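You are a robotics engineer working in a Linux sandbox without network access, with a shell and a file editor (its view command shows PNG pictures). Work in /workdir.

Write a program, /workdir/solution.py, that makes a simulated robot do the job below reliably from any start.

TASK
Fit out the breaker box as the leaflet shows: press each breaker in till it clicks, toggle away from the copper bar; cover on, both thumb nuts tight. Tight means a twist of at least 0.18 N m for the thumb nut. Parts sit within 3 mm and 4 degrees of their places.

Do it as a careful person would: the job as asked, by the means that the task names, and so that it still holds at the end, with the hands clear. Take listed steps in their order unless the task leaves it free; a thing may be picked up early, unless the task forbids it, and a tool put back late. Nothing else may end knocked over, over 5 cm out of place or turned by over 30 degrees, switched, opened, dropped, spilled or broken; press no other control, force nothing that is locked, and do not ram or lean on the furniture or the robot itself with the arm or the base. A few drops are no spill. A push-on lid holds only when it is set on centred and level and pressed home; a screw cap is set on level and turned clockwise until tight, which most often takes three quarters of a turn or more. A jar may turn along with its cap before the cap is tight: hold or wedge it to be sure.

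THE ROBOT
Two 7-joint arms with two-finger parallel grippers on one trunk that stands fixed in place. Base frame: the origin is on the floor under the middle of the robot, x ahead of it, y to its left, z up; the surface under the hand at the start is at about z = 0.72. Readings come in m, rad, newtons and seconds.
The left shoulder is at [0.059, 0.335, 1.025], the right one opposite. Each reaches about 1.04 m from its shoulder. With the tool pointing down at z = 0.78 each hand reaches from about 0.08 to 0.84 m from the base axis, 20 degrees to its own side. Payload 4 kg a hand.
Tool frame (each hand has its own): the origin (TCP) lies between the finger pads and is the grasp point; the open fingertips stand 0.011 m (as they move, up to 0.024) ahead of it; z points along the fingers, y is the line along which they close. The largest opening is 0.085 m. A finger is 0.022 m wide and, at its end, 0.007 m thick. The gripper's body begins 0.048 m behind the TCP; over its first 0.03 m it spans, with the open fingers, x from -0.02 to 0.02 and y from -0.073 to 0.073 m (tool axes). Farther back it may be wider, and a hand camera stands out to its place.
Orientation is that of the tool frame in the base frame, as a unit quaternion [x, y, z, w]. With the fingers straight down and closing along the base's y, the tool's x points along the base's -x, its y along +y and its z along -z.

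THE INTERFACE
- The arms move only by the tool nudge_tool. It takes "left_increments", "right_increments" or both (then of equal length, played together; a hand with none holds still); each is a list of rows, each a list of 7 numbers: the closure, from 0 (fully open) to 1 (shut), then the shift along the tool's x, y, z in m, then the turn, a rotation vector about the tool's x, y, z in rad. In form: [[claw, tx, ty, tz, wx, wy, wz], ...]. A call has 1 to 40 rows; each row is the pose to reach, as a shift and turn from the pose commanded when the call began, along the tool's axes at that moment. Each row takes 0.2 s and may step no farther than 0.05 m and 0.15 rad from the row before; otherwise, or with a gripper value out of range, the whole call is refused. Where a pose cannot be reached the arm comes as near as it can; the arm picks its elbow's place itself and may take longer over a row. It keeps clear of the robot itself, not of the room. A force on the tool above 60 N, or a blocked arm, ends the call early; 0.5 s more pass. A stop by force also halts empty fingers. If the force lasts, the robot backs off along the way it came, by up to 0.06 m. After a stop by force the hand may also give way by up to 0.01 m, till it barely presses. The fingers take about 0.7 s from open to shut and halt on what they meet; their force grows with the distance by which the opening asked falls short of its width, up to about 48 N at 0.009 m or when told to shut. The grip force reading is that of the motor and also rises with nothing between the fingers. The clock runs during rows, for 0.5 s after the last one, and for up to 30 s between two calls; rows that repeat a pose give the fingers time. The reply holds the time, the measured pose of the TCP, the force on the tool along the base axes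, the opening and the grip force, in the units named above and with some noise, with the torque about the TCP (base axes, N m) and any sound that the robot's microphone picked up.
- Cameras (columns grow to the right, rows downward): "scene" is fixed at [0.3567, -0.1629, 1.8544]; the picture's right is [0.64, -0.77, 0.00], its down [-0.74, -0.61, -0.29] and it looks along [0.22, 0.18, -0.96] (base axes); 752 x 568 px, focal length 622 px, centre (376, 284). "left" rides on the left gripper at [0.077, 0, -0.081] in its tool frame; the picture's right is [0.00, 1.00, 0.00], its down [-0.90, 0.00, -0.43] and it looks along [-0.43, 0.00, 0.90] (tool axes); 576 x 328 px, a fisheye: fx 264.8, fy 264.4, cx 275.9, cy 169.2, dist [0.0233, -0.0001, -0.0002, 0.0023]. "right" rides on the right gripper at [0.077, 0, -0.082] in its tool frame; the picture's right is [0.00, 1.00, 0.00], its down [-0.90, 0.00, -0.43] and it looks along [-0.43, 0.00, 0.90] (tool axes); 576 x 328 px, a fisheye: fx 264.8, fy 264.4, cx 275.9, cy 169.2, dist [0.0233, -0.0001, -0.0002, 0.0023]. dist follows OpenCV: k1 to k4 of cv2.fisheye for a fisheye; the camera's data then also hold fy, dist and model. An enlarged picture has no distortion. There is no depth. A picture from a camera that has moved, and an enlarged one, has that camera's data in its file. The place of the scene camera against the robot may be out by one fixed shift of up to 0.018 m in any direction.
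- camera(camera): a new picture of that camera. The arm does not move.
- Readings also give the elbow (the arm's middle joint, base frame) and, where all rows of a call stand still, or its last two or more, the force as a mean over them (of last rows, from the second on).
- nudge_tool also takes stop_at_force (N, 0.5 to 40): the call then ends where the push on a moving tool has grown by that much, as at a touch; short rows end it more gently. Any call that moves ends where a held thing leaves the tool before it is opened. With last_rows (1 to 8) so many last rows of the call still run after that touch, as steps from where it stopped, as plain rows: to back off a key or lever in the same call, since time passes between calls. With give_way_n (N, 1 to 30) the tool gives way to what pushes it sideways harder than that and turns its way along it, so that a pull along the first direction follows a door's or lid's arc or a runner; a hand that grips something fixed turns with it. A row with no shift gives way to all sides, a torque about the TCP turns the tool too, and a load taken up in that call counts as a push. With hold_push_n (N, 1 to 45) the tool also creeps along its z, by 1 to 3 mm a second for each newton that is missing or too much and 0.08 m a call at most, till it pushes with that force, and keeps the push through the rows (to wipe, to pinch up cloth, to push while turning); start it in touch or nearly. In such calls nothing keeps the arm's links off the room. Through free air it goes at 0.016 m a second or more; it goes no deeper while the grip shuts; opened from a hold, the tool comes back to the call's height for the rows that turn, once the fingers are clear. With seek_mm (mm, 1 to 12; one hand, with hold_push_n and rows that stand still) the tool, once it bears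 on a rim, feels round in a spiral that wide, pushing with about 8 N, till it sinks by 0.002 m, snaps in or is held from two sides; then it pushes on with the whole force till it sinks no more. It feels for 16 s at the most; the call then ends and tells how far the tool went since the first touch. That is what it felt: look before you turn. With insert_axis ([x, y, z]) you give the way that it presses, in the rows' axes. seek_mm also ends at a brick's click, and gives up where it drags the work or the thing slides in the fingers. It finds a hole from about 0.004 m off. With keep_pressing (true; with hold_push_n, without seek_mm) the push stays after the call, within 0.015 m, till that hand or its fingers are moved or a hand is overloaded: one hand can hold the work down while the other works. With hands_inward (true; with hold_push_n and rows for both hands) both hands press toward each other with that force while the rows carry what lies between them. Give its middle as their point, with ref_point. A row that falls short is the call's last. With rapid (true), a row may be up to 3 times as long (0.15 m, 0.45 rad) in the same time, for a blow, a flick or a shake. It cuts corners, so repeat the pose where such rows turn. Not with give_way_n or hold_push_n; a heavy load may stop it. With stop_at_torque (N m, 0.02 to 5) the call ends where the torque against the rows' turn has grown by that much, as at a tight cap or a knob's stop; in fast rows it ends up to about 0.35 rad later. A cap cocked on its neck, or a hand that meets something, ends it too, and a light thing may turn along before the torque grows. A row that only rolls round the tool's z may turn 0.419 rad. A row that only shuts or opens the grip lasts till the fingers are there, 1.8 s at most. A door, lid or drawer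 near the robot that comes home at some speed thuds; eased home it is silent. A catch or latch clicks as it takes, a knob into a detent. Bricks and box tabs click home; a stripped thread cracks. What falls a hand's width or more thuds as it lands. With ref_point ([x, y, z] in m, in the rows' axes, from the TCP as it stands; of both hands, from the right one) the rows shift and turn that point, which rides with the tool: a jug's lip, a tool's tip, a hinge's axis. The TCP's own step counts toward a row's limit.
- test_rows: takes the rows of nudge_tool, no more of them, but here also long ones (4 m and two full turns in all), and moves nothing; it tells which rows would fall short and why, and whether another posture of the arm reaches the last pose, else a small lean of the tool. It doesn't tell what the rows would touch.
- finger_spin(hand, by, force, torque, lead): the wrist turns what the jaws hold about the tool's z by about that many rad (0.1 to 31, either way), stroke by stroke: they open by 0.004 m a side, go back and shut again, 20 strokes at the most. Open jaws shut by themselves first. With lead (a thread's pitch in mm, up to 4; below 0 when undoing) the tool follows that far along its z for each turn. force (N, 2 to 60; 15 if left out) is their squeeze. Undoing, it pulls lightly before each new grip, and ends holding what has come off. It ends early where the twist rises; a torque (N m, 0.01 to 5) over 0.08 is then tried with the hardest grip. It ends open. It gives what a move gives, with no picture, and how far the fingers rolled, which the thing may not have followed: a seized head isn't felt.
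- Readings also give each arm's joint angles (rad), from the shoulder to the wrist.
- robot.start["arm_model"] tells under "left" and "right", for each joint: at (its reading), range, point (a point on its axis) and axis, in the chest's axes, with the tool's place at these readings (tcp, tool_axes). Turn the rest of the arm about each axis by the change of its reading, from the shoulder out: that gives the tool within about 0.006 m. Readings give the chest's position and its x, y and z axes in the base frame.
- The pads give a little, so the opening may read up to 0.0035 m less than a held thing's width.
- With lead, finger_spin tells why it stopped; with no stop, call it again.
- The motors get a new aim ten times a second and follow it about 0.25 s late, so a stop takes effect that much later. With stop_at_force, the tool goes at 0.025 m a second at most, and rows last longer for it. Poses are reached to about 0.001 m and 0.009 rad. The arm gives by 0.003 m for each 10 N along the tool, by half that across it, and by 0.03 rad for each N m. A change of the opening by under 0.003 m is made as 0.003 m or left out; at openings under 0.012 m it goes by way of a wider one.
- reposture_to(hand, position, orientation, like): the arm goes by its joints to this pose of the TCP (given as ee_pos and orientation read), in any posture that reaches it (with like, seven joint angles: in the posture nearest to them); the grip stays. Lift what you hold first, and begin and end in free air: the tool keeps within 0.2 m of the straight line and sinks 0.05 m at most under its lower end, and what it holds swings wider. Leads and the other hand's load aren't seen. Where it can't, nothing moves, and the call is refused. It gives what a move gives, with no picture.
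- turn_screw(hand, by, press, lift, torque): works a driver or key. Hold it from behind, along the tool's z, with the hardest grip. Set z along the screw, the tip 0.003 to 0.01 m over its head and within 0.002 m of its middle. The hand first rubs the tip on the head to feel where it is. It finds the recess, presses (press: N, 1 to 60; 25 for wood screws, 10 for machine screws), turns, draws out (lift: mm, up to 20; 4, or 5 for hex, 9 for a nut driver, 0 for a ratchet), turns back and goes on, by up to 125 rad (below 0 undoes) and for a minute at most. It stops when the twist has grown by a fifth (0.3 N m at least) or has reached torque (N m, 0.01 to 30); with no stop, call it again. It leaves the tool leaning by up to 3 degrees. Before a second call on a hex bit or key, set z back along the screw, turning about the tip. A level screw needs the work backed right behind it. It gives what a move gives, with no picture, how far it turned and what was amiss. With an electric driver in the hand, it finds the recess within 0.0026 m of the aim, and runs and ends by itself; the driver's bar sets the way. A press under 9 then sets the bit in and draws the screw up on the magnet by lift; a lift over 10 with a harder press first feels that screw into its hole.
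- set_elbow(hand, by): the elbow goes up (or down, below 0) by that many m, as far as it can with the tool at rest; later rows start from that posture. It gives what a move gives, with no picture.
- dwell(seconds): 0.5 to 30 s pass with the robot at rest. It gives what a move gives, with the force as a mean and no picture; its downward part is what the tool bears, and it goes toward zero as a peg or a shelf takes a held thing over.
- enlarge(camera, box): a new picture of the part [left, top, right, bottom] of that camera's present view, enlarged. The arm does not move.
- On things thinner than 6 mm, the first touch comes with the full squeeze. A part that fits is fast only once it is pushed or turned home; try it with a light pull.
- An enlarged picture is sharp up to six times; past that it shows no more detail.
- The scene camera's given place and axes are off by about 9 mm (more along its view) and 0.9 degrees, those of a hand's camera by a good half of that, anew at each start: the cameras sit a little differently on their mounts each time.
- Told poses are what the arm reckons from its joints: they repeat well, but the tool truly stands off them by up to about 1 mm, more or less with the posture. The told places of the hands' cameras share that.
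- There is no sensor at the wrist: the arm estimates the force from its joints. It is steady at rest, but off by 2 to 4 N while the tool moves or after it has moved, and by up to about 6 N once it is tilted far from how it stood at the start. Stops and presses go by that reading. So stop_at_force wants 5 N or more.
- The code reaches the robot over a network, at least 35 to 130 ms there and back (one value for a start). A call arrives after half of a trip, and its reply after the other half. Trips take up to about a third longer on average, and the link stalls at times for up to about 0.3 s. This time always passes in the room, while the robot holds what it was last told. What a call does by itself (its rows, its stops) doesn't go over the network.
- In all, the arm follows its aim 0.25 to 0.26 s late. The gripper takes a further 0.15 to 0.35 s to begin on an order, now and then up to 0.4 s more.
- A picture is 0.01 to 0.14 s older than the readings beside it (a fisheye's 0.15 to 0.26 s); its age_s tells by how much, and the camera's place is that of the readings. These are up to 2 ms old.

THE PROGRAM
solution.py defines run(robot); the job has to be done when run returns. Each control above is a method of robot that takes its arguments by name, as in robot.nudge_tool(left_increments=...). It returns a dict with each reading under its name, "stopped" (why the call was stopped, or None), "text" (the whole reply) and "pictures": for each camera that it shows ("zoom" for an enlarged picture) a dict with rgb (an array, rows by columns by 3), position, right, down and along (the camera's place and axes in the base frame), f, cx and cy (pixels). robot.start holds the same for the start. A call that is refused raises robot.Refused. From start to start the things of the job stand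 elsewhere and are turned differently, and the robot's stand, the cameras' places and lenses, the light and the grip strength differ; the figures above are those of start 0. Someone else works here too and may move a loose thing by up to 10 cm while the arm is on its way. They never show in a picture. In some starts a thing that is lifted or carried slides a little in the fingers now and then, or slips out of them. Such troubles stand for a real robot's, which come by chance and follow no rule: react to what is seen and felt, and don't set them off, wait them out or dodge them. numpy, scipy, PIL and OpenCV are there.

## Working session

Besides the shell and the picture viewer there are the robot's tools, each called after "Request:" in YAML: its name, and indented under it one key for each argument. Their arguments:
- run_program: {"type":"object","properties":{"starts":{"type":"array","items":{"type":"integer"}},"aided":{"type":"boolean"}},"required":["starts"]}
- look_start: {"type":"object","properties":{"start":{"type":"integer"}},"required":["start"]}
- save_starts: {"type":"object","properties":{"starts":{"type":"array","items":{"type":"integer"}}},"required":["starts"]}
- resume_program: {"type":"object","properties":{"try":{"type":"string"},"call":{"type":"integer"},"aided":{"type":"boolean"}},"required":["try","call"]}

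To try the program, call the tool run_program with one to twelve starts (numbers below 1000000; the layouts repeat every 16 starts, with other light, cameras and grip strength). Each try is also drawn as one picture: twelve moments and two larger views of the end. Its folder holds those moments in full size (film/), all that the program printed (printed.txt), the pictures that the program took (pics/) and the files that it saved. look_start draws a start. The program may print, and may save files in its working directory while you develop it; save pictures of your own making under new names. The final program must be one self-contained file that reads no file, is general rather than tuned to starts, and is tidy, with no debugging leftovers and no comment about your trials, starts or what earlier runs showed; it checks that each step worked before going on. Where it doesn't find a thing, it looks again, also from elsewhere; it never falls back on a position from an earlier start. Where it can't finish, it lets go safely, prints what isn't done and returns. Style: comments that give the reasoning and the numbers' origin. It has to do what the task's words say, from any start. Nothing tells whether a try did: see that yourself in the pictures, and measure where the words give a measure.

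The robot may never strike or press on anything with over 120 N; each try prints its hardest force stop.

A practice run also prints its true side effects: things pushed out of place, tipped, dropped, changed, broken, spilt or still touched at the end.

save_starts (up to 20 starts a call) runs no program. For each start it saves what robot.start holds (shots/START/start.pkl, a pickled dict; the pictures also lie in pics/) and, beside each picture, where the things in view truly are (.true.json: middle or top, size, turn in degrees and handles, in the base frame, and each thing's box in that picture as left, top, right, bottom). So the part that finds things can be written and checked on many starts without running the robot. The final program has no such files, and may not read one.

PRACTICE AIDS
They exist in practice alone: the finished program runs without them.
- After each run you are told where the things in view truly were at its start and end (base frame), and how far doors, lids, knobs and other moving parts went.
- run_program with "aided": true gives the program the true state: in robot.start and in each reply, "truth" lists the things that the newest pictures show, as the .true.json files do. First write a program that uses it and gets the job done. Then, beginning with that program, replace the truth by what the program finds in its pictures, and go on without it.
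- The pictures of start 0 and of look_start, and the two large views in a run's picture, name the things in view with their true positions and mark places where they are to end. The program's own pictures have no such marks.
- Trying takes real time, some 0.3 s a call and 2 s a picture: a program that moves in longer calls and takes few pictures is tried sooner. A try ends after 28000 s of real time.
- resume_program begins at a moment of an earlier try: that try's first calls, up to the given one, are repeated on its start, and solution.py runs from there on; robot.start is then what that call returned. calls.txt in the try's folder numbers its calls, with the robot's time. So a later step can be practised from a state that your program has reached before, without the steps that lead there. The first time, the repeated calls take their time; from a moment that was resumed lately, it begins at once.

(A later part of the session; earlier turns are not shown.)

View /tmp/m.png

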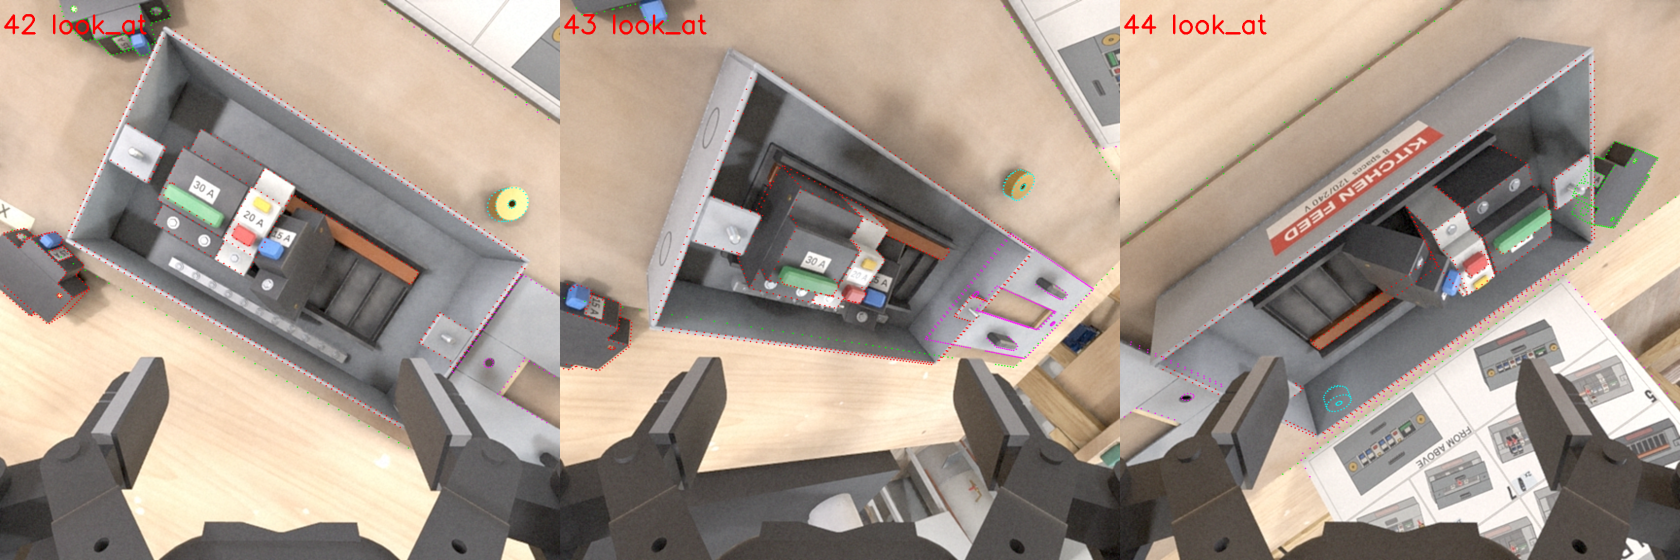

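```bash
cd /workdir && wc -l src/*.py && cat src/p0_head.py src/p1_shapes.py
```

```text
    95 src/p0_head.py
   208 src/p1_shapes.py
   219 src/p2_vision.py
   253 src/p2b_find.py
   166 src/p3_arm.py
   204 src/p4_plan.py
   355 src/p5_bench.py
   535 src/p6_job.py
  2035 total
"""Fit out the breaker box: seven breakers, the cover and two thumb nuts.

Every thing is a small solid model whose edges are fitted to the hand cameras' pictures.
A breaker has to go in upright, held by its nose, as its neighbours leave no room at its
sides. One that lies is therefore first stood up on the bare table and then taken again.

Poses are 4 x 4 matrices in the base frame. Lengths are in m, those of the models in mm.
"""
from functools import cached_property, lru_cache, partial
from itertools import product

import cv2
import numpy as np
from scipy.spatial import ConvexHull
from scipy.spatial.transform import Rotation

MM = 0.001
DEG = np.pi / 180


class Trouble(Exception):
    """A step did not work. The text says what was seen or felt, and where is the place to look."""

    def __init__(self, text, where=None):
        super().__init__(text)
        self.where = where


# ---------------------------------------------------------------------------- poses

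def pose(position=(0, 0, 0), rotation=None):
    result = np.eye(4)
    result[:3, 3] = position
    if rotation is not None:
        result[:3, :3] = rotation
    return result


def shift(x=0.0, y=0.0, z=0.0):
    return pose((x, y, z))


def turn(x=0.0, y=0.0, z=0.0):
    return pose(rotation=Rotation.from_rotvec([x, y, z]).as_matrix())


def from_vector(vector):
    """The pose of a shift (three numbers) and a rotation vector (three more)."""
    return pose(vector[:3], Rotation.from_rotvec(vector[3:6]).as_matrix())


def to_vector(transform):
    return np.r_[transform[:3, 3], Rotation.from_matrix(transform[:3, :3]).as_rotvec()]


def inverse(transform):
    return np.linalg.inv(transform)


def apply(transform, points):
    return np.asarray(points) @ transform[:3, :3].T + transform[:3, 3]


def gap(a, b):
    """Distance and angle between two poses."""
    vector = to_vector(inverse(a) @ b)
    return np.linalg.norm(vector[:3]), np.linalg.norm(vector[3:])


def heading(transform):
    """Direction of a pose's x axis, seen from above."""
    return np.arctan2(transform[1, 0], transform[0, 0])


def levelled(transform):
    return pose(transform[:3, 3]) @ turn(z=heading(transform))


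def unit(vectors):
    return vectors / np.maximum(np.linalg.norm(vectors, axis=-1, keepdims=True), 1e-12)


def swing(a, b):
    """Rotation vector of the shortest turn from direction a to direction b."""
    axis = np.cross(a, b)
    return unit(axis) * np.arctan2(np.linalg.norm(axis), np.dot(a, b))


def between(a, b, count):
    """Poses on the straight way from a (left out) to b."""
    vector = to_vector(inverse(a) @ b)
    return [a @ from_vector(vector * k / count) for k in range(1, count + 1)]


FINGERS_DOWN = turn(y=np.pi)


# ---------------------------------------------------------------------------- shapes

def block(x, y, z):
    return np.array(list(product(x, y, z)), float)


def circle(radius, z, x=0.0, y=0.0, count=16):
    angles = np.arange(count + 1) * 2 * np.pi / count
    return np.c_[x + radius * np.cos(angles), y + radius * np.sin(angles), np.full(count + 1, z)]


def cylinder(radius, z, x=0.0, y=0.0, count=16):
    return np.vstack([circle(radius, level, x, y, count) for level in z])


def chamfered(x, y, z, size):
    """A block whose upper and upright edges are cut off."""
    inner_x, inner_y, wall = (x[0] + size, x[1] - size), (y[0] + size, y[1] - size), (z[0], z[1] - size)
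    return np.vstack([block(x, inner_y, wall), block(inner_x, y, wall), block(inner_x, inner_y, z)])


def mirrored(parts, axis):
    """The parts, and their mirror images across one axis."""
    flip = np.where(np.arange(3) == axis, -1, 1)
    return [np.array(part, float) * sign for part in parts for sign in (1, flip)]


def steps_along(a, b, spacing):
    count = max(1, round(np.linalg.norm(b - a) / spacing))
    return a + (np.arange(count)[:, None] + 0.5) / count * (b - a)


class Shape:
    """A thing as convex solids, each given by its corners in mm.

    Its edges are sampled for the fit to a picture: those of the solids, but for the
    `plain` ones that show none to rely on, and the further `lines`.
    """

    def __init__(self, solids=(), plain=(), lines=(), spacing=4.0):
        hulls = [ConvexHull(np.array(corners) * MM) for corners in (*solids, *plain)]
        faces = [np.unique(hull.equations.round(7), axis=0) for hull in hulls]
        self.planes = np.vstack(faces)
        self.firsts = np.cumsum([0] + [len(f) for f in faces[:-1]])
        self.corners = np.vstack([hull.points[hull.vertices] for hull in hulls])
        self.bounds = np.array([self.corners.min(axis=0), self.corners.max(axis=0)])
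        self.middle = self.bounds.mean(axis=0)
        self.radius = np.linalg.norm(self.corners - self.middle, axis=1).max()
        self.hulls, self.spacing = hulls, spacing * MM
        samples = [np.empty((0, 12))]
        for index, hull in enumerate(hulls):
            for a, b, first, second in self.edges_of(hull):
                points = steps_along(a, b, spacing * MM)
                # Where an edge touches another solid, it is a seam or lies in a dark corner.
                free = np.delete(self.depths(points), index, axis=1).min(axis=1, initial=1) > 0.6 * MM
                if index < len(solids):
                    samples += [np.r_[p, unit(b - a), first, second] for p in points[free]]
        for line in lines:
            line = np.array(line) * MM
            for a, b in zip(line, line[1:]):
                samples += [np.r_[p, unit(b - a), np.zeros(6)] for p in steps_along(a, b, spacing * MM)]
        self.points, self.tangents, *self.normals = np.split(np.vstack(samples), 4, axis=1)

    @cached_property
    def skin(self):
        """Points all over the surface, the corners among them."""
        points = []
        for hull in self.hulls:
            for a, b, c in hull.points[hull.simplices]:
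                count = int(np.linalg.norm([a - b, b - c, c - a], axis=1).max() / self.spacing) + 1
                i, j = np.array(np.triu_indices(count + 1))[:, :, None] / count
                points.append(a + j * (b - a) + i * (c - b))
        points = np.vstack(points)
        firsts = np.unique(np.rint(points / self.spacing), axis=0, return_index=True)[1]
        return np.vstack([points[firsts], self.corners])

    @staticmethod
    def edges_of(hull):
        for face, neighbours in enumerate(hull.neighbors):
            for corner, other in enumerate(neighbours):
                first, second = hull.equations[[face, other], :3]
                if face < other and first @ second < 0.9999:
                    yield *hull.points[np.delete(hull.simplices[face], corner)], first, second

    def depths(self, points):
        """How far each point lies outside each solid, at least."""
        return np.maximum.reduceat(points @ self.planes[:, :3].T + self.planes[:, 3], self.firsts, axis=1)

    def hides(self, eye, points, margin=-0.3 * MM):
        """Whether the solids, grown by the margin, lie between the eye and each point."""
        height = self.planes[:, :3] @ eye + self.planes[:, 3] - margin
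        rate = (points - eye) @ self.planes[:, :3].T
        crossing = -height / np.where(np.abs(rate) < 1e-12, 1e-12, rate)
        enter = np.maximum.reduceat(np.where(rate < 0, crossing, 0), self.firsts, axis=1)
        leave = np.minimum.reduceat(np.where(rate < 0, 1, np.minimum(crossing, 1)), self.firsts, axis=1)
        return np.any(enter < leave, axis=1)


# The sizes below were measured in the hand cameras' pictures and with the fingers.
PITCH = 25.4                               # of the slots
BOX_TOP = 65.6
STUD_X, STUD_TOP = 130.0, 77.0
SEAT = 12.8                                # a breaker's base over the box's, once clicked in
SHOULDER, NOSE_TOP = 50.2, 65.3


def breaker_solids(slots):
    """Body, foot, nose and toggle.

    x across its thickness, y toward the notch for the copper bar, z up from its base.
    """
    def sides(inset):
        return inset - slots * PITCH / 2, slots * PITCH / 2 - inset

    return [block(sides(0.6), (-37, 37), (9.1, SHOULDER)),
            np.vstack([block(sides(1.5), (-37, 21.1), (1.4, 9.1)), block(sides(2.9), (-35.8, 21.1), (0,))]),
            np.vstack([block(sides(1.1), (-20, 20), (SHOULDER, 63.9)), block(sides(1.1), (-18.6, 18.6), (NOSE_TOP,))]),
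            chamfered(sides(5.4), (-15, -5), (NOSE_TOP, 74.4), 1.5)]


def breaker_shape(slots, test_button):
    """A breaker with its rivets, and either a test button or a label and terminal screws."""
    solids = breaker_solids(slots)
    lines = mirrored([circle(2.2, slots * PITCH / 2, y, z, 6)[:, [2, 0, 1]] for y, z in ((28, 42.6), (-27.8, 18))], 0)
    if test_button:
        solids.append(chamfered((-5.9, 5.9), (10, 17), (NOSE_TOP, 68.4), 1))
    else:
        lines.append([(x, y, NOSE_TOP) for x, y in ((-9, -3), (9, -3), (9, 8), (-9, 8), (-9, -3))])
        lines += [circle(4.5, SHOULDER + 0.3, (k + 0.5 - slots / 2) * PITCH, -29, 8) for k in range(slots)]
    return Shape(solids, lines=lines, spacing=3.5)


def slot_seat(before, slots):
    """Where a breaker sits in the box, with so many of the eight slots taken to its left."""
    return np.array([(before + slots / 2 - 4) * PITCH, 0.0, SEAT])


# The cover has the same axes as the box; z up from its underside.
PLATE, HANDLE_Y, HANDLE_TOP = 2.5, 52.0, 27.0
COVER_SOLIDS = (mirrored([block((-153, 153), (21, 83), (0, PLATE)),
                          chamfered((-30, 30), (HANDLE_Y - 6, HANDLE_Y + 6), (PLATE, HANDLE_TOP), 3)], 1)
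                + mirrored([block((103, 153), (-21, 21), (0, PLATE))], 0))
COVER = Shape(COVER_SOLIDS, lines=mirrored([circle(4.5, PLATE, STUD_X, count=12)], 0), spacing=6)

# The nut's z runs along its thread, up from the hub's end. It takes six turns of 1 mm.
HUB, NUT_TOP, THREAD = 5.0, 17.0, 6.0
NUT_SOLIDS = [cylinder(13.7, (HUB, NUT_TOP), count=24), cylinder(9, (0, HUB))]
NUT = Shape(NUT_SOLIDS, lines=[circle(5, 0, count=10), circle(3.35, NUT_TOP, count=10)], spacing=3)
# The hole is countersunk at the hub's end, where the thread starts, and plain at the other.
COUNTERSINK, BORE = (Shape(plain=NUT_SOLIDS, lines=[rim], spacing=1.5) for rim in (circle(5, 0), circle(3.35, NUT_TOP)))
NUT_SEAT = BOX_TOP + PLATE


def box_shape(widths=(), covered=False, nuts=()):
    """The box with breakers of these widths in it, perhaps the cover, and nuts on these sides.

    x along the slots from left to right, y toward the copper bar, z up from its base.
    The cover has 1.5 mm of play on the studs, so its edges tell nothing of the box.
    """
    taken = sum(widths)
    breakers = [solid + slot_seat(sum(widths[:k]), slots)
                for k, slots in enumerate(widths) for solid in breaker_solids(slots)]
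    bar = [block(((taken - 4) * PITCH - 0.2, 101.8), (23.3, 35.9), (SEAT, 19.8))] if taken < 8 else []
    return Shape(mirrored([block((-149.9, 149.9), (77.2, 79.9), (0, BOX_TOP))], 1)
                 + mirrored([block((147.2, 149.9), (-79.9, 79.9), (0, BOX_TOP)),
                             block((116, 147.2), (-13.6, 13.6), (63.3, 65.3))], 0) + bar + breakers,
                 plain=mirrored([block((-104, 104), (38, 43.5), (0, 26))], 1)
                 + mirrored([cylinder(3, (65, STUD_TOP), STUD_X, count=8)], 0)
                 + [block((-150, 150), (-80, 80), (0, 2)), block((-104, 104), (-38, 38), (0, SEAT))]
                 + [solid + (0, 0, BOX_TOP) for solid in COVER_SOLIDS if covered]
                 + [cylinder(14, (NUT_SEAT, NUT_SEAT + THREAD + NUT_TOP), side * STUD_X) for side in nuts],
                 spacing=5)


BOX = box_shape()


def fingertip(opening):
    """How far the tips stand ahead of the TCP: each finger swings on a link of 57.15 mm."""
    return (np.sqrt(57.15 ** 2 - (opening / MM / 2 - 5.44) ** 2) - 32.4) * MM


@lru_cache(maxsize=None)
def gripper_shape(millimetres):
    """The fingers at an opening, and the palm, in the tool frame."""
    y, tip = millimetres / 2, fingertip(millimetres * MM) / MM
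    finger = [block((-11, 11), (y, y + 7.5), (tip - 37.5, tip)),
              block((-7.5, 7.5), (y + 7.5, y + 12.5), (tip - 44, tip - 6)),
              np.vstack([block((-19.5, 19.5), (y + 2, y + 28), (tip - 44,)),
                         block((-19.5, 19.5), (5, 67), (-92, -76))])]
    return Shape(plain=mirrored(finger, 1) + [block((-20, 20), (-41, 41), (-100, -48))], spacing=7)


# What lies behind the palm: its housing, the camera with its bracket, and the wrist.
WRIST = Shape(plain=[cylinder(38, (-100, -140), count=12), block((-54, -28), (-15, 15), (-118, -82)),
                     block((60, 105), (-20, 20), (-120, -75)), block((0, 86), (-50, 50), (-165, -134)),
                     cylinder(55, (-140, -360), count=12)], spacing=18)

# The open pads' outlines as the hand's own camera sees them.
PADS = Shape(plain=[block((-20, 20), (-41, 41), (-100, -60))], spacing=1, lines=mirrored(
    [[(-11, 42.6, -24), (-11, 42.6, 3)], [(-4, 42.6, 10.9), (4, 42.6, 10.9)],
     [(9.5, 43.5, 9.4), (9.5, 48.5, 9.4)], [(11, 49.05, 0), (11, 49.05, 5)]], 1))

# The board that the kit lies on, and the leaflet that leans behind it, each from the table up.
BOARD = Shape([block((-480, 480), (-160, 160), (0, 12))], spacing=12)
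LEAFLET = Shape([[(x, y, z) for x in (-210, 210) for y, z in ((0, 0), (135, 265), (190, 0))]], spacing=12)
```

```bash
cd /workdir && cat src/p2_vision.py src/p2b_find.py
```

```text
# ---------------------------------------------------------------------------- seeing

def told_camera(picture):
    axes = np.array([picture["right"], picture["down"], picture["along"]]).T
    return pose(picture["position"], Rotation.from_matrix(axes).as_matrix())


class View:
    """A hand camera's picture, with the way from points to its pixels and back."""

    # Brightness, red against blue, green against both. Colour counts for more than
    # brightness, as a shadow's edge has none.
    CHANNELS = np.float32([[1 / 3, 1 / 3, 1 / 3], [0.9, 0, -0.9], [-0.5, 1, -0.5]])

    def __init__(self, picture, hand):
        self.hand, self.told = hand, told_camera(picture)
        self.tool = self.told @ inverse(hand.lens)
        self.focal = np.array([picture["f"], picture.get("fy", picture["f"])])
        self.centre = np.array([picture["cx"], picture["cy"]]) - 0.5
        self.distortion = picture.get("dist")
        self.rgb = cv2.GaussianBlur(np.float32(picture["rgb"]), (0, 0), 0.7)
        self.size = np.array(self.rgb.shape[1::-1])
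        self.gripper = gripper_shape(round(hand.read("grip_width") / MM))
        self.tints = {}

    @cached_property
    def unblocked(self):
        """The pixels that show the room, and neither the hand nor the picture's rim."""
        grid = np.stack(np.meshgrid(*(np.linspace(0, n - 1, n // 4) for n in self.size)), axis=-1)
        free = self.shows(self.camera[:3, 3] + 0.3 * self.rays(grid.reshape(-1, 2)))
        free = np.uint8(free.reshape(grid.shape[:2]))
        return cv2.resize(free, self.size, interpolation=cv2.INTER_NEAREST) > 0

    @property
    def camera(self):
        return self.told @ self.hand.mount

    def bend(self, angle):
        return angle * np.polyval(np.r_[self.distortion[::-1], 1], angle ** 2)

    def pixels(self, local):
        """Pixels of points in the camera's frame."""
        across, depth = local[..., :2], local[..., 2:]
        if self.distortion is None:
            return across / np.maximum(depth, 1e-4) * self.focal + self.centre
        angle = np.arctan2(np.linalg.norm(across, axis=-1, keepdims=True), depth)
        return unit(across) * self.bend(angle) * self.focal + self.centre

    def project(self, points):
        return self.pixels(apply(inverse(self.camera), points))

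    def rays(self, pixels):
        across = (np.asarray(pixels) - self.centre) / self.focal
        radius = np.linalg.norm(across, axis=-1, keepdims=True)
        if self.distortion is None:
            angle = np.arctan(radius)
        else:
            table = np.linspace(0, 1.5, 200)
            angle = np.interp(radius, self.bend(table), table)
        return np.concatenate([unit(across) * np.sin(angle), np.cos(angle)], -1) @ self.camera[:3, :3].T

    def ground(self, pixels, height):
        """Where the pixels' rays come down to a height."""
        eye, rays = self.camera[:3, 3], self.rays(pixels)
        return eye + rays * (height - eye[2]) / np.minimum(rays[..., 2:], -0.05)

    def framed(self, points):
        """Whether the points lie in the picture; the fisheye's ends 60 degrees off its axis."""
        local = apply(inverse(self.camera), points)
        pixels = self.pixels(local)
        return (np.all((pixels > 3) & (pixels < self.size - 4), axis=-1)
                & (unit(local)[..., 2] > 0.52))

    def shows(self, points, others=()):
        """Whether the points lie in the picture and behind neither the hand nor a thing."""
        eye, seen = self.camera[:3, 3], self.framed(points)
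        for shape, place, margin in [(self.gripper, self.tool, 1.0 * MM),
                                     *((thing.shape, thing.pose, 0.0) for thing in others)]:
            back = inverse(place)
            seen[seen] = ~shape.hides(apply(back, eye), apply(back, points[seen]), margin)
        return seen

    def sample(self, image, pixels):
        flat = np.float32(pixels).reshape(len(pixels), -1, 2)
        values = cv2.remap(image, flat, None, cv2.INTER_LINEAR, borderMode=cv2.BORDER_REPLICATE)
        return values.reshape(pixels.shape[:-1] + image.shape[2:])

    def visible_edges(self, shape, place, others):
        """The indices of the shape's edge samples that this view should show."""
        eye = apply(inverse(place), self.camera[:3, 3])
        sight = unit(eye - shape.points)
        first, second = (np.sum(normal * sight, axis=1) for normal in shape.normals)
        sharp = np.sum(shape.normals[0] * shape.normals[1], axis=1) < 0.6
        # A crease shows if a face beside it does, a round surface only at its outline.
        shown = (first * second <= 0) | (sharp & (np.minimum(first, second) > 0.15))
        shown &= np.abs(np.sum(shape.tangents * sight, axis=1)) < 0.95
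        index = np.flatnonzero(shown)
        index = index[~shape.hides(eye, shape.points[index])]
        points = apply(place, shape.points[index])
        return index[self.framed(points) if others is None else self.shows(points, others)]

    def match(self, shape, place, index, reach):
        """Looks across each edge sample, as far as reach, for the picture's own edge.

        Gives the samples in the camera's frame, the direction looked in, the distance
        found along it, that distance's standard error, how clear the edge is (0 to 1),
        and how surely it should show: one with the thing itself behind it often doesn't.
        """
        relative = inverse(self.camera) @ place
        local = apply(relative, shape.points[index])
        tangents = shape.tangents[index] @ relative[:3, :3].T
        across = unit(np.cross(tangents, local))
        pixels = self.pixels(local)
        along = unit(self.pixels(local + 1e-4 * tangents) - pixels)
        normal = along[:, ::-1] * [1, -1]
        scale = np.sum((self.pixels(local + 1e-4 * across) - pixels) * normal, axis=1) / 1e-4
        normal, scale = normal * np.sign(scale)[:, None], np.abs(scale)
        span = np.maximum(reach * scale, 2.0)
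        stride = np.maximum(span / 14, 0.75)[:, None]
        offsets = np.arange(-16, 17) * stride
        grid = (pixels[:, None, None] + offsets[:, :, None, None] * normal[:, None, None]
                + np.array([-1.5, 0, 1.5])[:, None] * along[:, None, None])
        profile = self.sample(self.rgb, grid).mean(axis=2) @ self.CHANNELS.T
        change = profile[:, 2:] - profile[:, :-2]
        strength = np.linalg.norm(change, axis=2)
        middle, left, right = strength[:, 1:-1], strength[:, :-2], strength[:, 2:]
        # Contrast is taken against the local brightness, so black on dark grey counts too.
        contrast = middle / (profile[:, 2:-2, 0] + 40)
        clear = np.clip((contrast - 0.025) / 0.1, 0, None) ** 0.5
        nearness = np.exp(-0.7 * (offsets[:, 2:-2] / span[:, None]) ** 2)
        merit = clear * nearness * ((middle >= left) & (middle > right)
                                    & (np.abs(offsets[:, 2:-2]) <= span[:, None]))
        best = np.arange(len(index)), merit.argmax(axis=1)
        fraction = 0.5 * (right - left)[best] / np.maximum((2 * middle - left - right)[best], 1e-3)
        found = offsets[:, 2:-2][best] + np.clip(fraction, -0.5, 0.5) * stride[:, 0]
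        # Half a pixel, and 0.3 mm for the model and for the arm's own reckoning.
        error = np.hypot(0.5 / scale, 0.3 * MM)
        eye = apply(inverse(place), self.camera[:3, 3])
        inner = shape.hides(eye, 2 * shape.points[index] - eye)
        return (local, across, found / scale, error, np.minimum(clear[best], 1) * (merit[best] > 0),
                np.where(inner, 0.3, 1.0))


def robust_step(table, reach, stiffness, total):
    """One round of least squares, which lets go of edges that don't go with the rest.

    Each row of the table holds an edge sample's derivatives, then what match found.
    Gives the step, and the share of the samples that bear it out.
    """
    jacobian, (distance, error, clear, due) = table[:, :-4], table[:, -4:].T
    step = np.zeros(len(total))
    for softness in (0.9, 0.45, 0.3, 0.3):
        excess = (distance - jacobian @ step) / np.maximum(1.5 * error, softness * reach)
        # Samples along one edge share their errors, so each counts for a fifth.
        weighted = jacobian.T * clear / (5 * error ** 2 * (1 + excess ** 2) ** 2)
        step = np.linalg.solve(weighted @ jacobian + stiffness, weighted @ distance - stiffness @ total)
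    return step, np.average(clear * (np.abs(distance - jacobian @ step) < 2 * error), weights=due)


def moved(place, step, pivot):
    """A pose shifted, and turned about a point of its own, along the base's axes."""
    centre = shift(*apply(place, pivot))
    return centre @ from_vector(step) @ inverse(centre) @ place


def fit(shape, place, views, leeway, reaches, others=(), axes=np.eye(3)):
    """Moves a shape till its edges lie on those in the views.

    leeway: how far (one sigma) it may lie off the given place, along and about the
    axes. reaches: how far to look for the edges, round by round, in mm.
    Gives the pose and the share of the visible edges that the pictures bear out.
    """
    frame = np.kron(np.eye(2), axes)
    stiffness, total, support = frame @ np.diag(1 / np.square(leeway)) @ frame.T, np.zeros(6), 0.0
    for reach in np.array(reaches) * MM:
        shown = [(view, view.visible_edges(shape, place, others)) for view in views]
        shown = [(view, index) for view, index in shown if len(index) >= 8]
        if not shown:
            return place, 0.0
        parts = []
        for view, index in shown:
            local, across, *rest = view.match(shape, place, index, reach)
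            lever = apply(view.camera, local) - apply(place, shape.middle)
            across = across @ view.camera[:3, :3].T
            parts.append(np.column_stack([across, np.cross(lever, across), *rest]))
        step, support = robust_step(np.vstack(parts), reach, stiffness, total)
        place, total = moved(place, step, shape.middle), total + step
    return place, support


def calibrate(hand, views, box, reaches, leeway):
    """Fits how the camera sits on its mount, and with it the box's pose.

    The pads fix the camera's place. The box, level and seen from several sides, fixes
    its turn. The mount is off by some 5 mm and 0.5 degrees.
    """
    stiffness = np.diag(1 / np.square(np.r_[[6 * MM] * 3, [0.6 * DEG] * 3, leeway]))
    total = np.zeros(6)
    for reach in np.array(reaches) * MM:
        parts = []
        for view, on_box in product(views, (False, True) if box is not None else (False,)):
            shape, place = (BOX, box) if on_box else (PADS, view.tool)
            index = view.visible_edges(shape, place, () if on_box else None)
            if len(index) >= 8:
                local, across, *rest = view.match(shape, place, index, reach)
                way = across @ view.camera[:3, :3].T * on_box
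                lever = apply(view.camera, local) - apply(place, shape.middle)
                parts.append(np.column_stack([-across, -np.cross(local, across),
                                              way, np.cross(lever, way), *rest]))
        if not parts:
            return box, 0.0
        table = np.vstack(parts)
        step, support = robust_step(table, reach, stiffness, np.r_[to_vector(hand.mount), total])
        hand.mount, total = hand.mount @ from_vector(step[:6]), total + step[6:]
        if box is not None:
            box = moved(box, step[6:], BOX.middle)
    return box, support


# ---------------------------------------------------------------------------- finding things

def ramp(value, low, high):
    return np.clip((value - low) / (high - low), 0, 1)


def tint(name, rgb):
    """How well white-balanced pixels go with a colour, from 0 to 1.

    The bounds lie midway between what the pictures show of it and of the things around it.
    """
    r, g, b = np.moveaxis(rgb, -1, 0)
    wood = ramp((r - b) / (r + b + 20), 0.06, 0.12)
    brass = ramp((g - b) / (g + b + 20), 0.18, 0.26) * (r > 0.95 * g)
    return {"wood": lambda: wood,
            "grey": lambda: 1 - wood,
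            "black": lambda: np.maximum((1 - wood) * ramp(g, 165, 125), ramp(g, 75, 55)),
            "dark": lambda: (1 - wood) * ramp(g, 110, 70),
            "white": lambda: (1 - wood) * ramp(g, 65, 100),
            "blue": lambda: ramp((b - r) / (b + 20), 0.17, 0.3),
            "green": lambda: ramp((g - np.maximum(r, b)) / (g + 20), 0.06, 0.14),
            "red": lambda: ramp((r - g - 1.5 * np.abs(g - b)) / (r + 20), 0.12, 0.25),
            "copper": lambda: ramp((r - g) / (r + 20), 0.22, 0.32),
            "brass": lambda: brass,
            "no brass": lambda: 1 - brass}[name]()


def lattice(x, y, z):
    return block(x, y, z) * MM


class Kind:
    """What the things of one sort look like and how they may lie.

    paints: (colour, points that show it, weight); the first one is looked for first.
    rests: the ways it may lie, as turns; leans: the ways it may also have fallen.
    yaws, grain: how many headings to guess, and how far apart.
    tries: how many of the guesses at one spot to fit.
    """

    def __init__(self, name, shape, paints, rests, leans, yaws, grain, tries=12):
        self.name, self.shape, self.paints = name, shape, paints
        self.yaws, self.grain, self.tries = yaws, grain, tries
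        self.rests, self.leans = ([shift(z=-apply(way, shape.corners)[:, 2].min()) @ way for way in ways]
                                  for ways in (rests, leans))


ON_SIDES = [turn(y=np.pi / 2), turn(y=-np.pi / 2)]
ON_ENDS = [turn(x=np.pi / 2), turn(x=-np.pi / 2)]
ANY_WAY_UP = [turn(*swing(unit(up), (0, 0, 1))) if up[:2].any() else turn(x=np.pi * (up[2] < 0))
              for up in block(*[(-1, -0.4, 0, 0.4, 1)] * 3) if np.abs(up).max() == 1]


def breaker_kind(name, slots, body, toggle):
    sides = np.array([-1, 1]) * (slots * PITCH / 2 - 4)
    inside = np.vstack([lattice(sides, (-33, -11, 11, 33), (13, 29, 46)),
                        lattice(sides, (-32, -8, 16), (4,)), lattice(sides, (-16, 14), (58,))])
    paints = [(toggle, lattice(sides - np.sign(sides) * 3.5, (-12, -8), (72,)), 1), (body, inside, 3)]
    kind = Kind(name, breaker_shape(slots, body == "white"), paints,
                [np.eye(4), *ON_SIDES, *ON_ENDS], ANY_WAY_UP, 24, 4 * MM)
    kind.slots = slots
    return kind


DOUBLE = breaker_kind("double breaker", 2, "black", "green")
GROUND_FAULT = breaker_kind("ground-fault breaker", 1, "white", "red")
SINGLE = breaker_kind("single breaker", 1, "black", "blue")
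# From left to right, as the leaflet shows.
ROW = [DOUBLE, GROUND_FAULT, SINGLE, SINGLE, GROUND_FAULT, SINGLE, SINGLE]

NUT_KIND = Kind("thumb nut", NUT, [("brass", circle(9, 11.5, count=8)[1:] * MM, 2),
                                   ("no brass", lattice((-15, 15), (-15, 15), (-4, 26)), 1)],
                [turn(y=-angle * DEG) for angle in (0, 90, 180, 55)],
                [turn(y=-angle * DEG) for angle in range(0, 181, 18)], 12, 4 * MM, tries=26)
COVER_KIND = Kind("cover", COVER, [
    ("dark", lattice((-22, 0, 22), (HANDLE_Y,), (20,)), 1),
    ("dark", lattice((-22, 0, 22), (-HANDLE_Y,), (20,)), 1),
    ("white", lattice((-145, -105, -65, 65, 105, 145), (-75, -30, 30, 75), (PLATE,)), 3),
    ("wood", lattice((-80, -40, 0, 40, 80), (0,), (PLATE,)), 1)], [np.eye(4)],
    [turn(x * DEG, y * DEG) for x, y in ((0, 13), (0, 24), (22, 0), (40, 0), (15, 13), (-15, 13))], 72, 8 * MM)
BOX_KIND = Kind("box", BOX, [
    ("copper", lattice(np.arange(-96, 97, 24), (29.5,), (20,)), 2),
    ("dark", lattice(np.arange(-96, 97, 48), (-25, 5), (SEAT,)), 1),
    ("grey", lattice((-143, -70, 0, 70, 143), (-73, 73), (BOX_TOP,)), 1)], [np.eye(4)], [], 72, 8 * MM)


class Thing:
    def __init__(self, kind, place, shape=None):
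        self.kind, self.pose = kind, place
        self.shape = shape or kind.shape

    @property
    def middle(self):
        return apply(self.pose, self.shape.middle)


def colour_at(views, colour, points, others=()):
    """The colour's match at the points in each view, and whether that view shows them."""
    flat = points.reshape(-1, 3)
    values, seen = np.zeros((2, len(views), len(flat)), np.float32)
    for k, view in enumerate(views):
        if colour not in view.tints:
            view.tints[colour] = tint(colour, view.rgb * view.hand.balance)
        column, row = np.clip(np.rint(view.project(flat)).astype(int), 0, view.size - 1).T
        seen[k] = view.unblocked[row, column] & (view.shows(flat, others) if others else True)
        values[k] = view.tints[colour][row, column] * seen[k]
    shape = (len(views), *points.shape[:-1])
    return values.reshape(shape), seen.reshape(shape)


def likeness(kind, places, views, others=()):
    """How well the colours in the views go with a thing at each of the poses, from 0 to 1."""
    total = 0
    for colour, points, weight in kind.paints:
        world = points @ places[:, :3, :3].transpose(0, 2, 1) + places[:, None, :3, 3]
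        values, seen = colour_at(views, colour, world, others)
        total += weight * values.sum(axis=(0, 2)) / np.maximum(seen.sum(axis=(0, 2)), len(points) / 2)
    return total / sum(weight for *_, weight in kind.paints)


def guesses(kind, views, centre, extent, level, others, rests):
    """Poses within the extent of the centre that the colours allow, the likeliest first."""
    colour, points, _ = kind.paints[0]
    axes = [np.arange(c - e, c + e, kind.grain) for c, e in zip(centre, extent)]
    found, scores = [np.empty((0, 4, 4))], [[]]
    for rest in rests:
        # The mark is the first paint's uppermost part, which the thing itself is least apt to hide.
        marks = apply(rest, points)
        mark = marks[marks[:, 2] > marks[:, 2].max() - 5 * MM].mean(axis=0)
        grid = np.stack(np.meshgrid(*axes, [level + mark[2]]), axis=-1).reshape(-1, 3)
        grid = grid[colour_at(views, colour, grid)[0].max(axis=0) > 0.5]
        values, seen = colour_at(views, colour, grid, others)
        # Even so, it may show in no more than a quarter of the views.
        grid = grid[values.sum(axis=0) > 0.24 * np.maximum(seen.sum(axis=0), 1)]
        if len(grid) == 0:
            continue
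        round_from_above = kind.shape is NUT and abs(rest[2, 2]) > 0.99
        for yaw in np.linspace(0, 2 * np.pi, 1 if round_from_above else kind.yaws, endpoint=False):
            places = np.tile(turn(z=yaw) @ shift(*-mark) @ rest, (len(grid), 1, 1))
            places[:, :3, 3] += grid
            found.append(places)
            scores.append(likeness(kind, places, views))
    scores = np.concatenate(scores)
    order = np.argsort(-scores)
    return np.vstack(found)[order[scores[order] > 0.55]]


def tumbled_guesses(kind, views, centre, extent, terrain, others):
    """Poses in which a thing may have come to lie on others, the likeliest first.

    Two views have to agree on where its mark is. It is turned every way about that, and
    has to touch what lies under it, give or take the 8 mm that a guess may be off.
    """
    colour, points, _ = kind.paints[0]
    axes = [np.arange(c - e, c + e, kind.grain) for c, e in zip(centre, extent)]
    ground = np.stack(np.meshgrid(*axes, [0.0]), axis=-1).reshape(-1, 3)
    ground[:, 2] = terrain.heights[terrain.cells(ground)]
    layers = (ground + (0, 0, height) for height in np.arange(kind.grain, 2 * kind.shape.radius, kind.grain))
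    grid = np.vstack([layer[colour_at(views, colour, layer)[0].sum(axis=0) > 1.2] for layer in layers])
    values, seen = colour_at(views, colour, grid, others)
    votes = values.sum(axis=0) - 0.3 * seen.sum(axis=0)
    grid, votes = grid[votes > 0.7], votes[votes > 0.7]
    turns = np.array([turn(z=yaw) @ pose(rotation=lean[:3, :3]) @ shift(*-points.mean(axis=0))
                      for yaw in np.linspace(0, 2 * np.pi, kind.yaws, endpoint=False) for lean in kind.leans])
    found = [np.empty((0, 4, 4))]
    while len(grid) and len(found) <= 8:
        distances = np.linalg.norm(grid - grid[votes.argmax()], axis=1)
        places = shift(*grid[(distances < 20 * MM) & (votes > votes.max() - 0.4)].mean(axis=0)) @ turns
        places = places[np.abs(terrain.headroom(places, kind.shape.skin[::5])[0] + 2 * MM) < 10 * MM]
        scores = likeness(kind, places, views)
        found.append(places[np.argsort(-scores)[:np.sum(scores > 0.5)]])
        grid, votes = grid[distances > 25 * MM], votes[distances > 25 * MM]
    return np.vstack(found)


# How far a guess may be off. What lies over the board's edge leans by up to 20 degrees.
ROUGH = [8 * MM] * 3 + [15 * DEG] * 3
ROUGH_LEVEL = [15 * MM, 15 * MM, 6 * MM, 0.1 * DEG, 0.1 * DEG, 10 * DEG]
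SURE = 0.6                                 # true fits rate 0.7 to 1, false ones under 0.5


def merit(kind, place, views, leeway, reaches, others):
    """Fits a pose, and rates it by its edges.

    The colours only have to go along, as a thing hides up to a third of its own paints.
    """
    place, support = fit(kind.shape, place, views, leeway, reaches, others)
    colours = ramp(likeness(kind, place[None], views, others)[0], 0.2, 0.65)
    if kind is NUT_KIND:                   # brass may glare white, and nothing else has its shape
        colours = max(colours, ramp(support, 0.8, 0.9))
    return support * colours, place


def right_way_up(nut, view):
    """A nut's pose, turned over about its disc if a close view shows that face of it."""
    over, sight = shift(z=(HUB + NUT_TOP) * MM) @ turn(x=np.pi), view.camera[:3, 3] - nut[:3, 3]
    facing = nut[:3, 2] @ unit(sight)
    plain = nut if facing > 0 else nut @ over
    bore, sink = (fit(rim, place, [view], [0.3 * MM] * 3 + [0.1 * DEG] * 3, (1, 1))[1]
                  for rim, place in ((BORE, plain), (COUNTERSINK, plain @ over)))
    if abs(facing) < 0.5 or view.focal[0] * MM / np.linalg.norm(sight) < 2 or max(bore, sink) < 0.6:
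        return nut
    # The bore's edge shows from both sides, the countersink's rates 0.5 at most on the wrong one.
    return plain if bore > sink + 0.25 else plain @ over


def best_views(views, point, others):
    """The three nearest views that show a point."""
    return sorted((view for view in views if view.shows(point[None], others)[0]),
                  key=lambda view: np.linalg.norm(view.camera[:3, 3] - point))[:3] or views[-1:]


def find(kind, views, centre, extent, level, others=(), most=1):
    """The things of a kind that the views show at rest near the centre, at about a level."""
    return sift(kind, guesses(kind, views, centre[:2], extent, level, others, kind.rests), views, others, most, kind.tries)


def sift(kind, places, views, others, most, patience):
    """The things that the views show at about some of these poses, the surest first.

    most: how many there can be; five more spots than that are tried, with so many poses each.
    """
    leeway = ROUGH_LEVEL if kind is BOX_KIND else ROUGH
    mark, results = kind.paints[0][1].mean(axis=0), []
    for _ in range(most + 5):
        if len(places) == 0:
            break
        # Take the guesses round the best one's mark, and of those each way of lying once.
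        marks = places[:, :3, :3] @ mark + places[:, :3, 3]
        near = np.linalg.norm((marks - marks[0])[:, :2], axis=1) < 16 * MM
        group, places, tries = places[near], places[~near], []
        while len(group) and len(tries) < patience:
            tries.append(group[0])
            group = group[np.sum(group[:, :3, :3] * group[0, :3, :3], axis=(1, 2)) < 1 + 2 * np.cos(20 * DEG)]
        useful = best_views(views, apply(tries[0], kind.shape.middle), others)
        rated = [merit(kind, place, useful, leeway, (9, 6, 4, 2.5), others) for place in tries]
        rated = [merit(kind, place, useful, leeway, (4, 3, 2, 1.5, 1.5), others)
                 for _, place in sorted(rated, key=lambda pair: -pair[0])[:4 + patience // 30]]
        value, place = max(rated, key=lambda pair: pair[0])
        results.append((value, Thing(kind, place)))
    kept = []
    for value, thing in sorted(results, key=lambda pair: -pair[0]):
        if value > SURE and not any(overlap(thing, other) for other in (*others, *kept)):
            kept.append(thing)
    return kept


def overlap(a, b):
    """Whether two things would take up the same room."""
    inner = a.shape.middle + 0.6 * (a.shape.skin - a.shape.middle)
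    return np.mean(b.shape.depths(apply(inverse(b.pose) @ a.pose, inner)).min(axis=1) < 0) > 0.05
```

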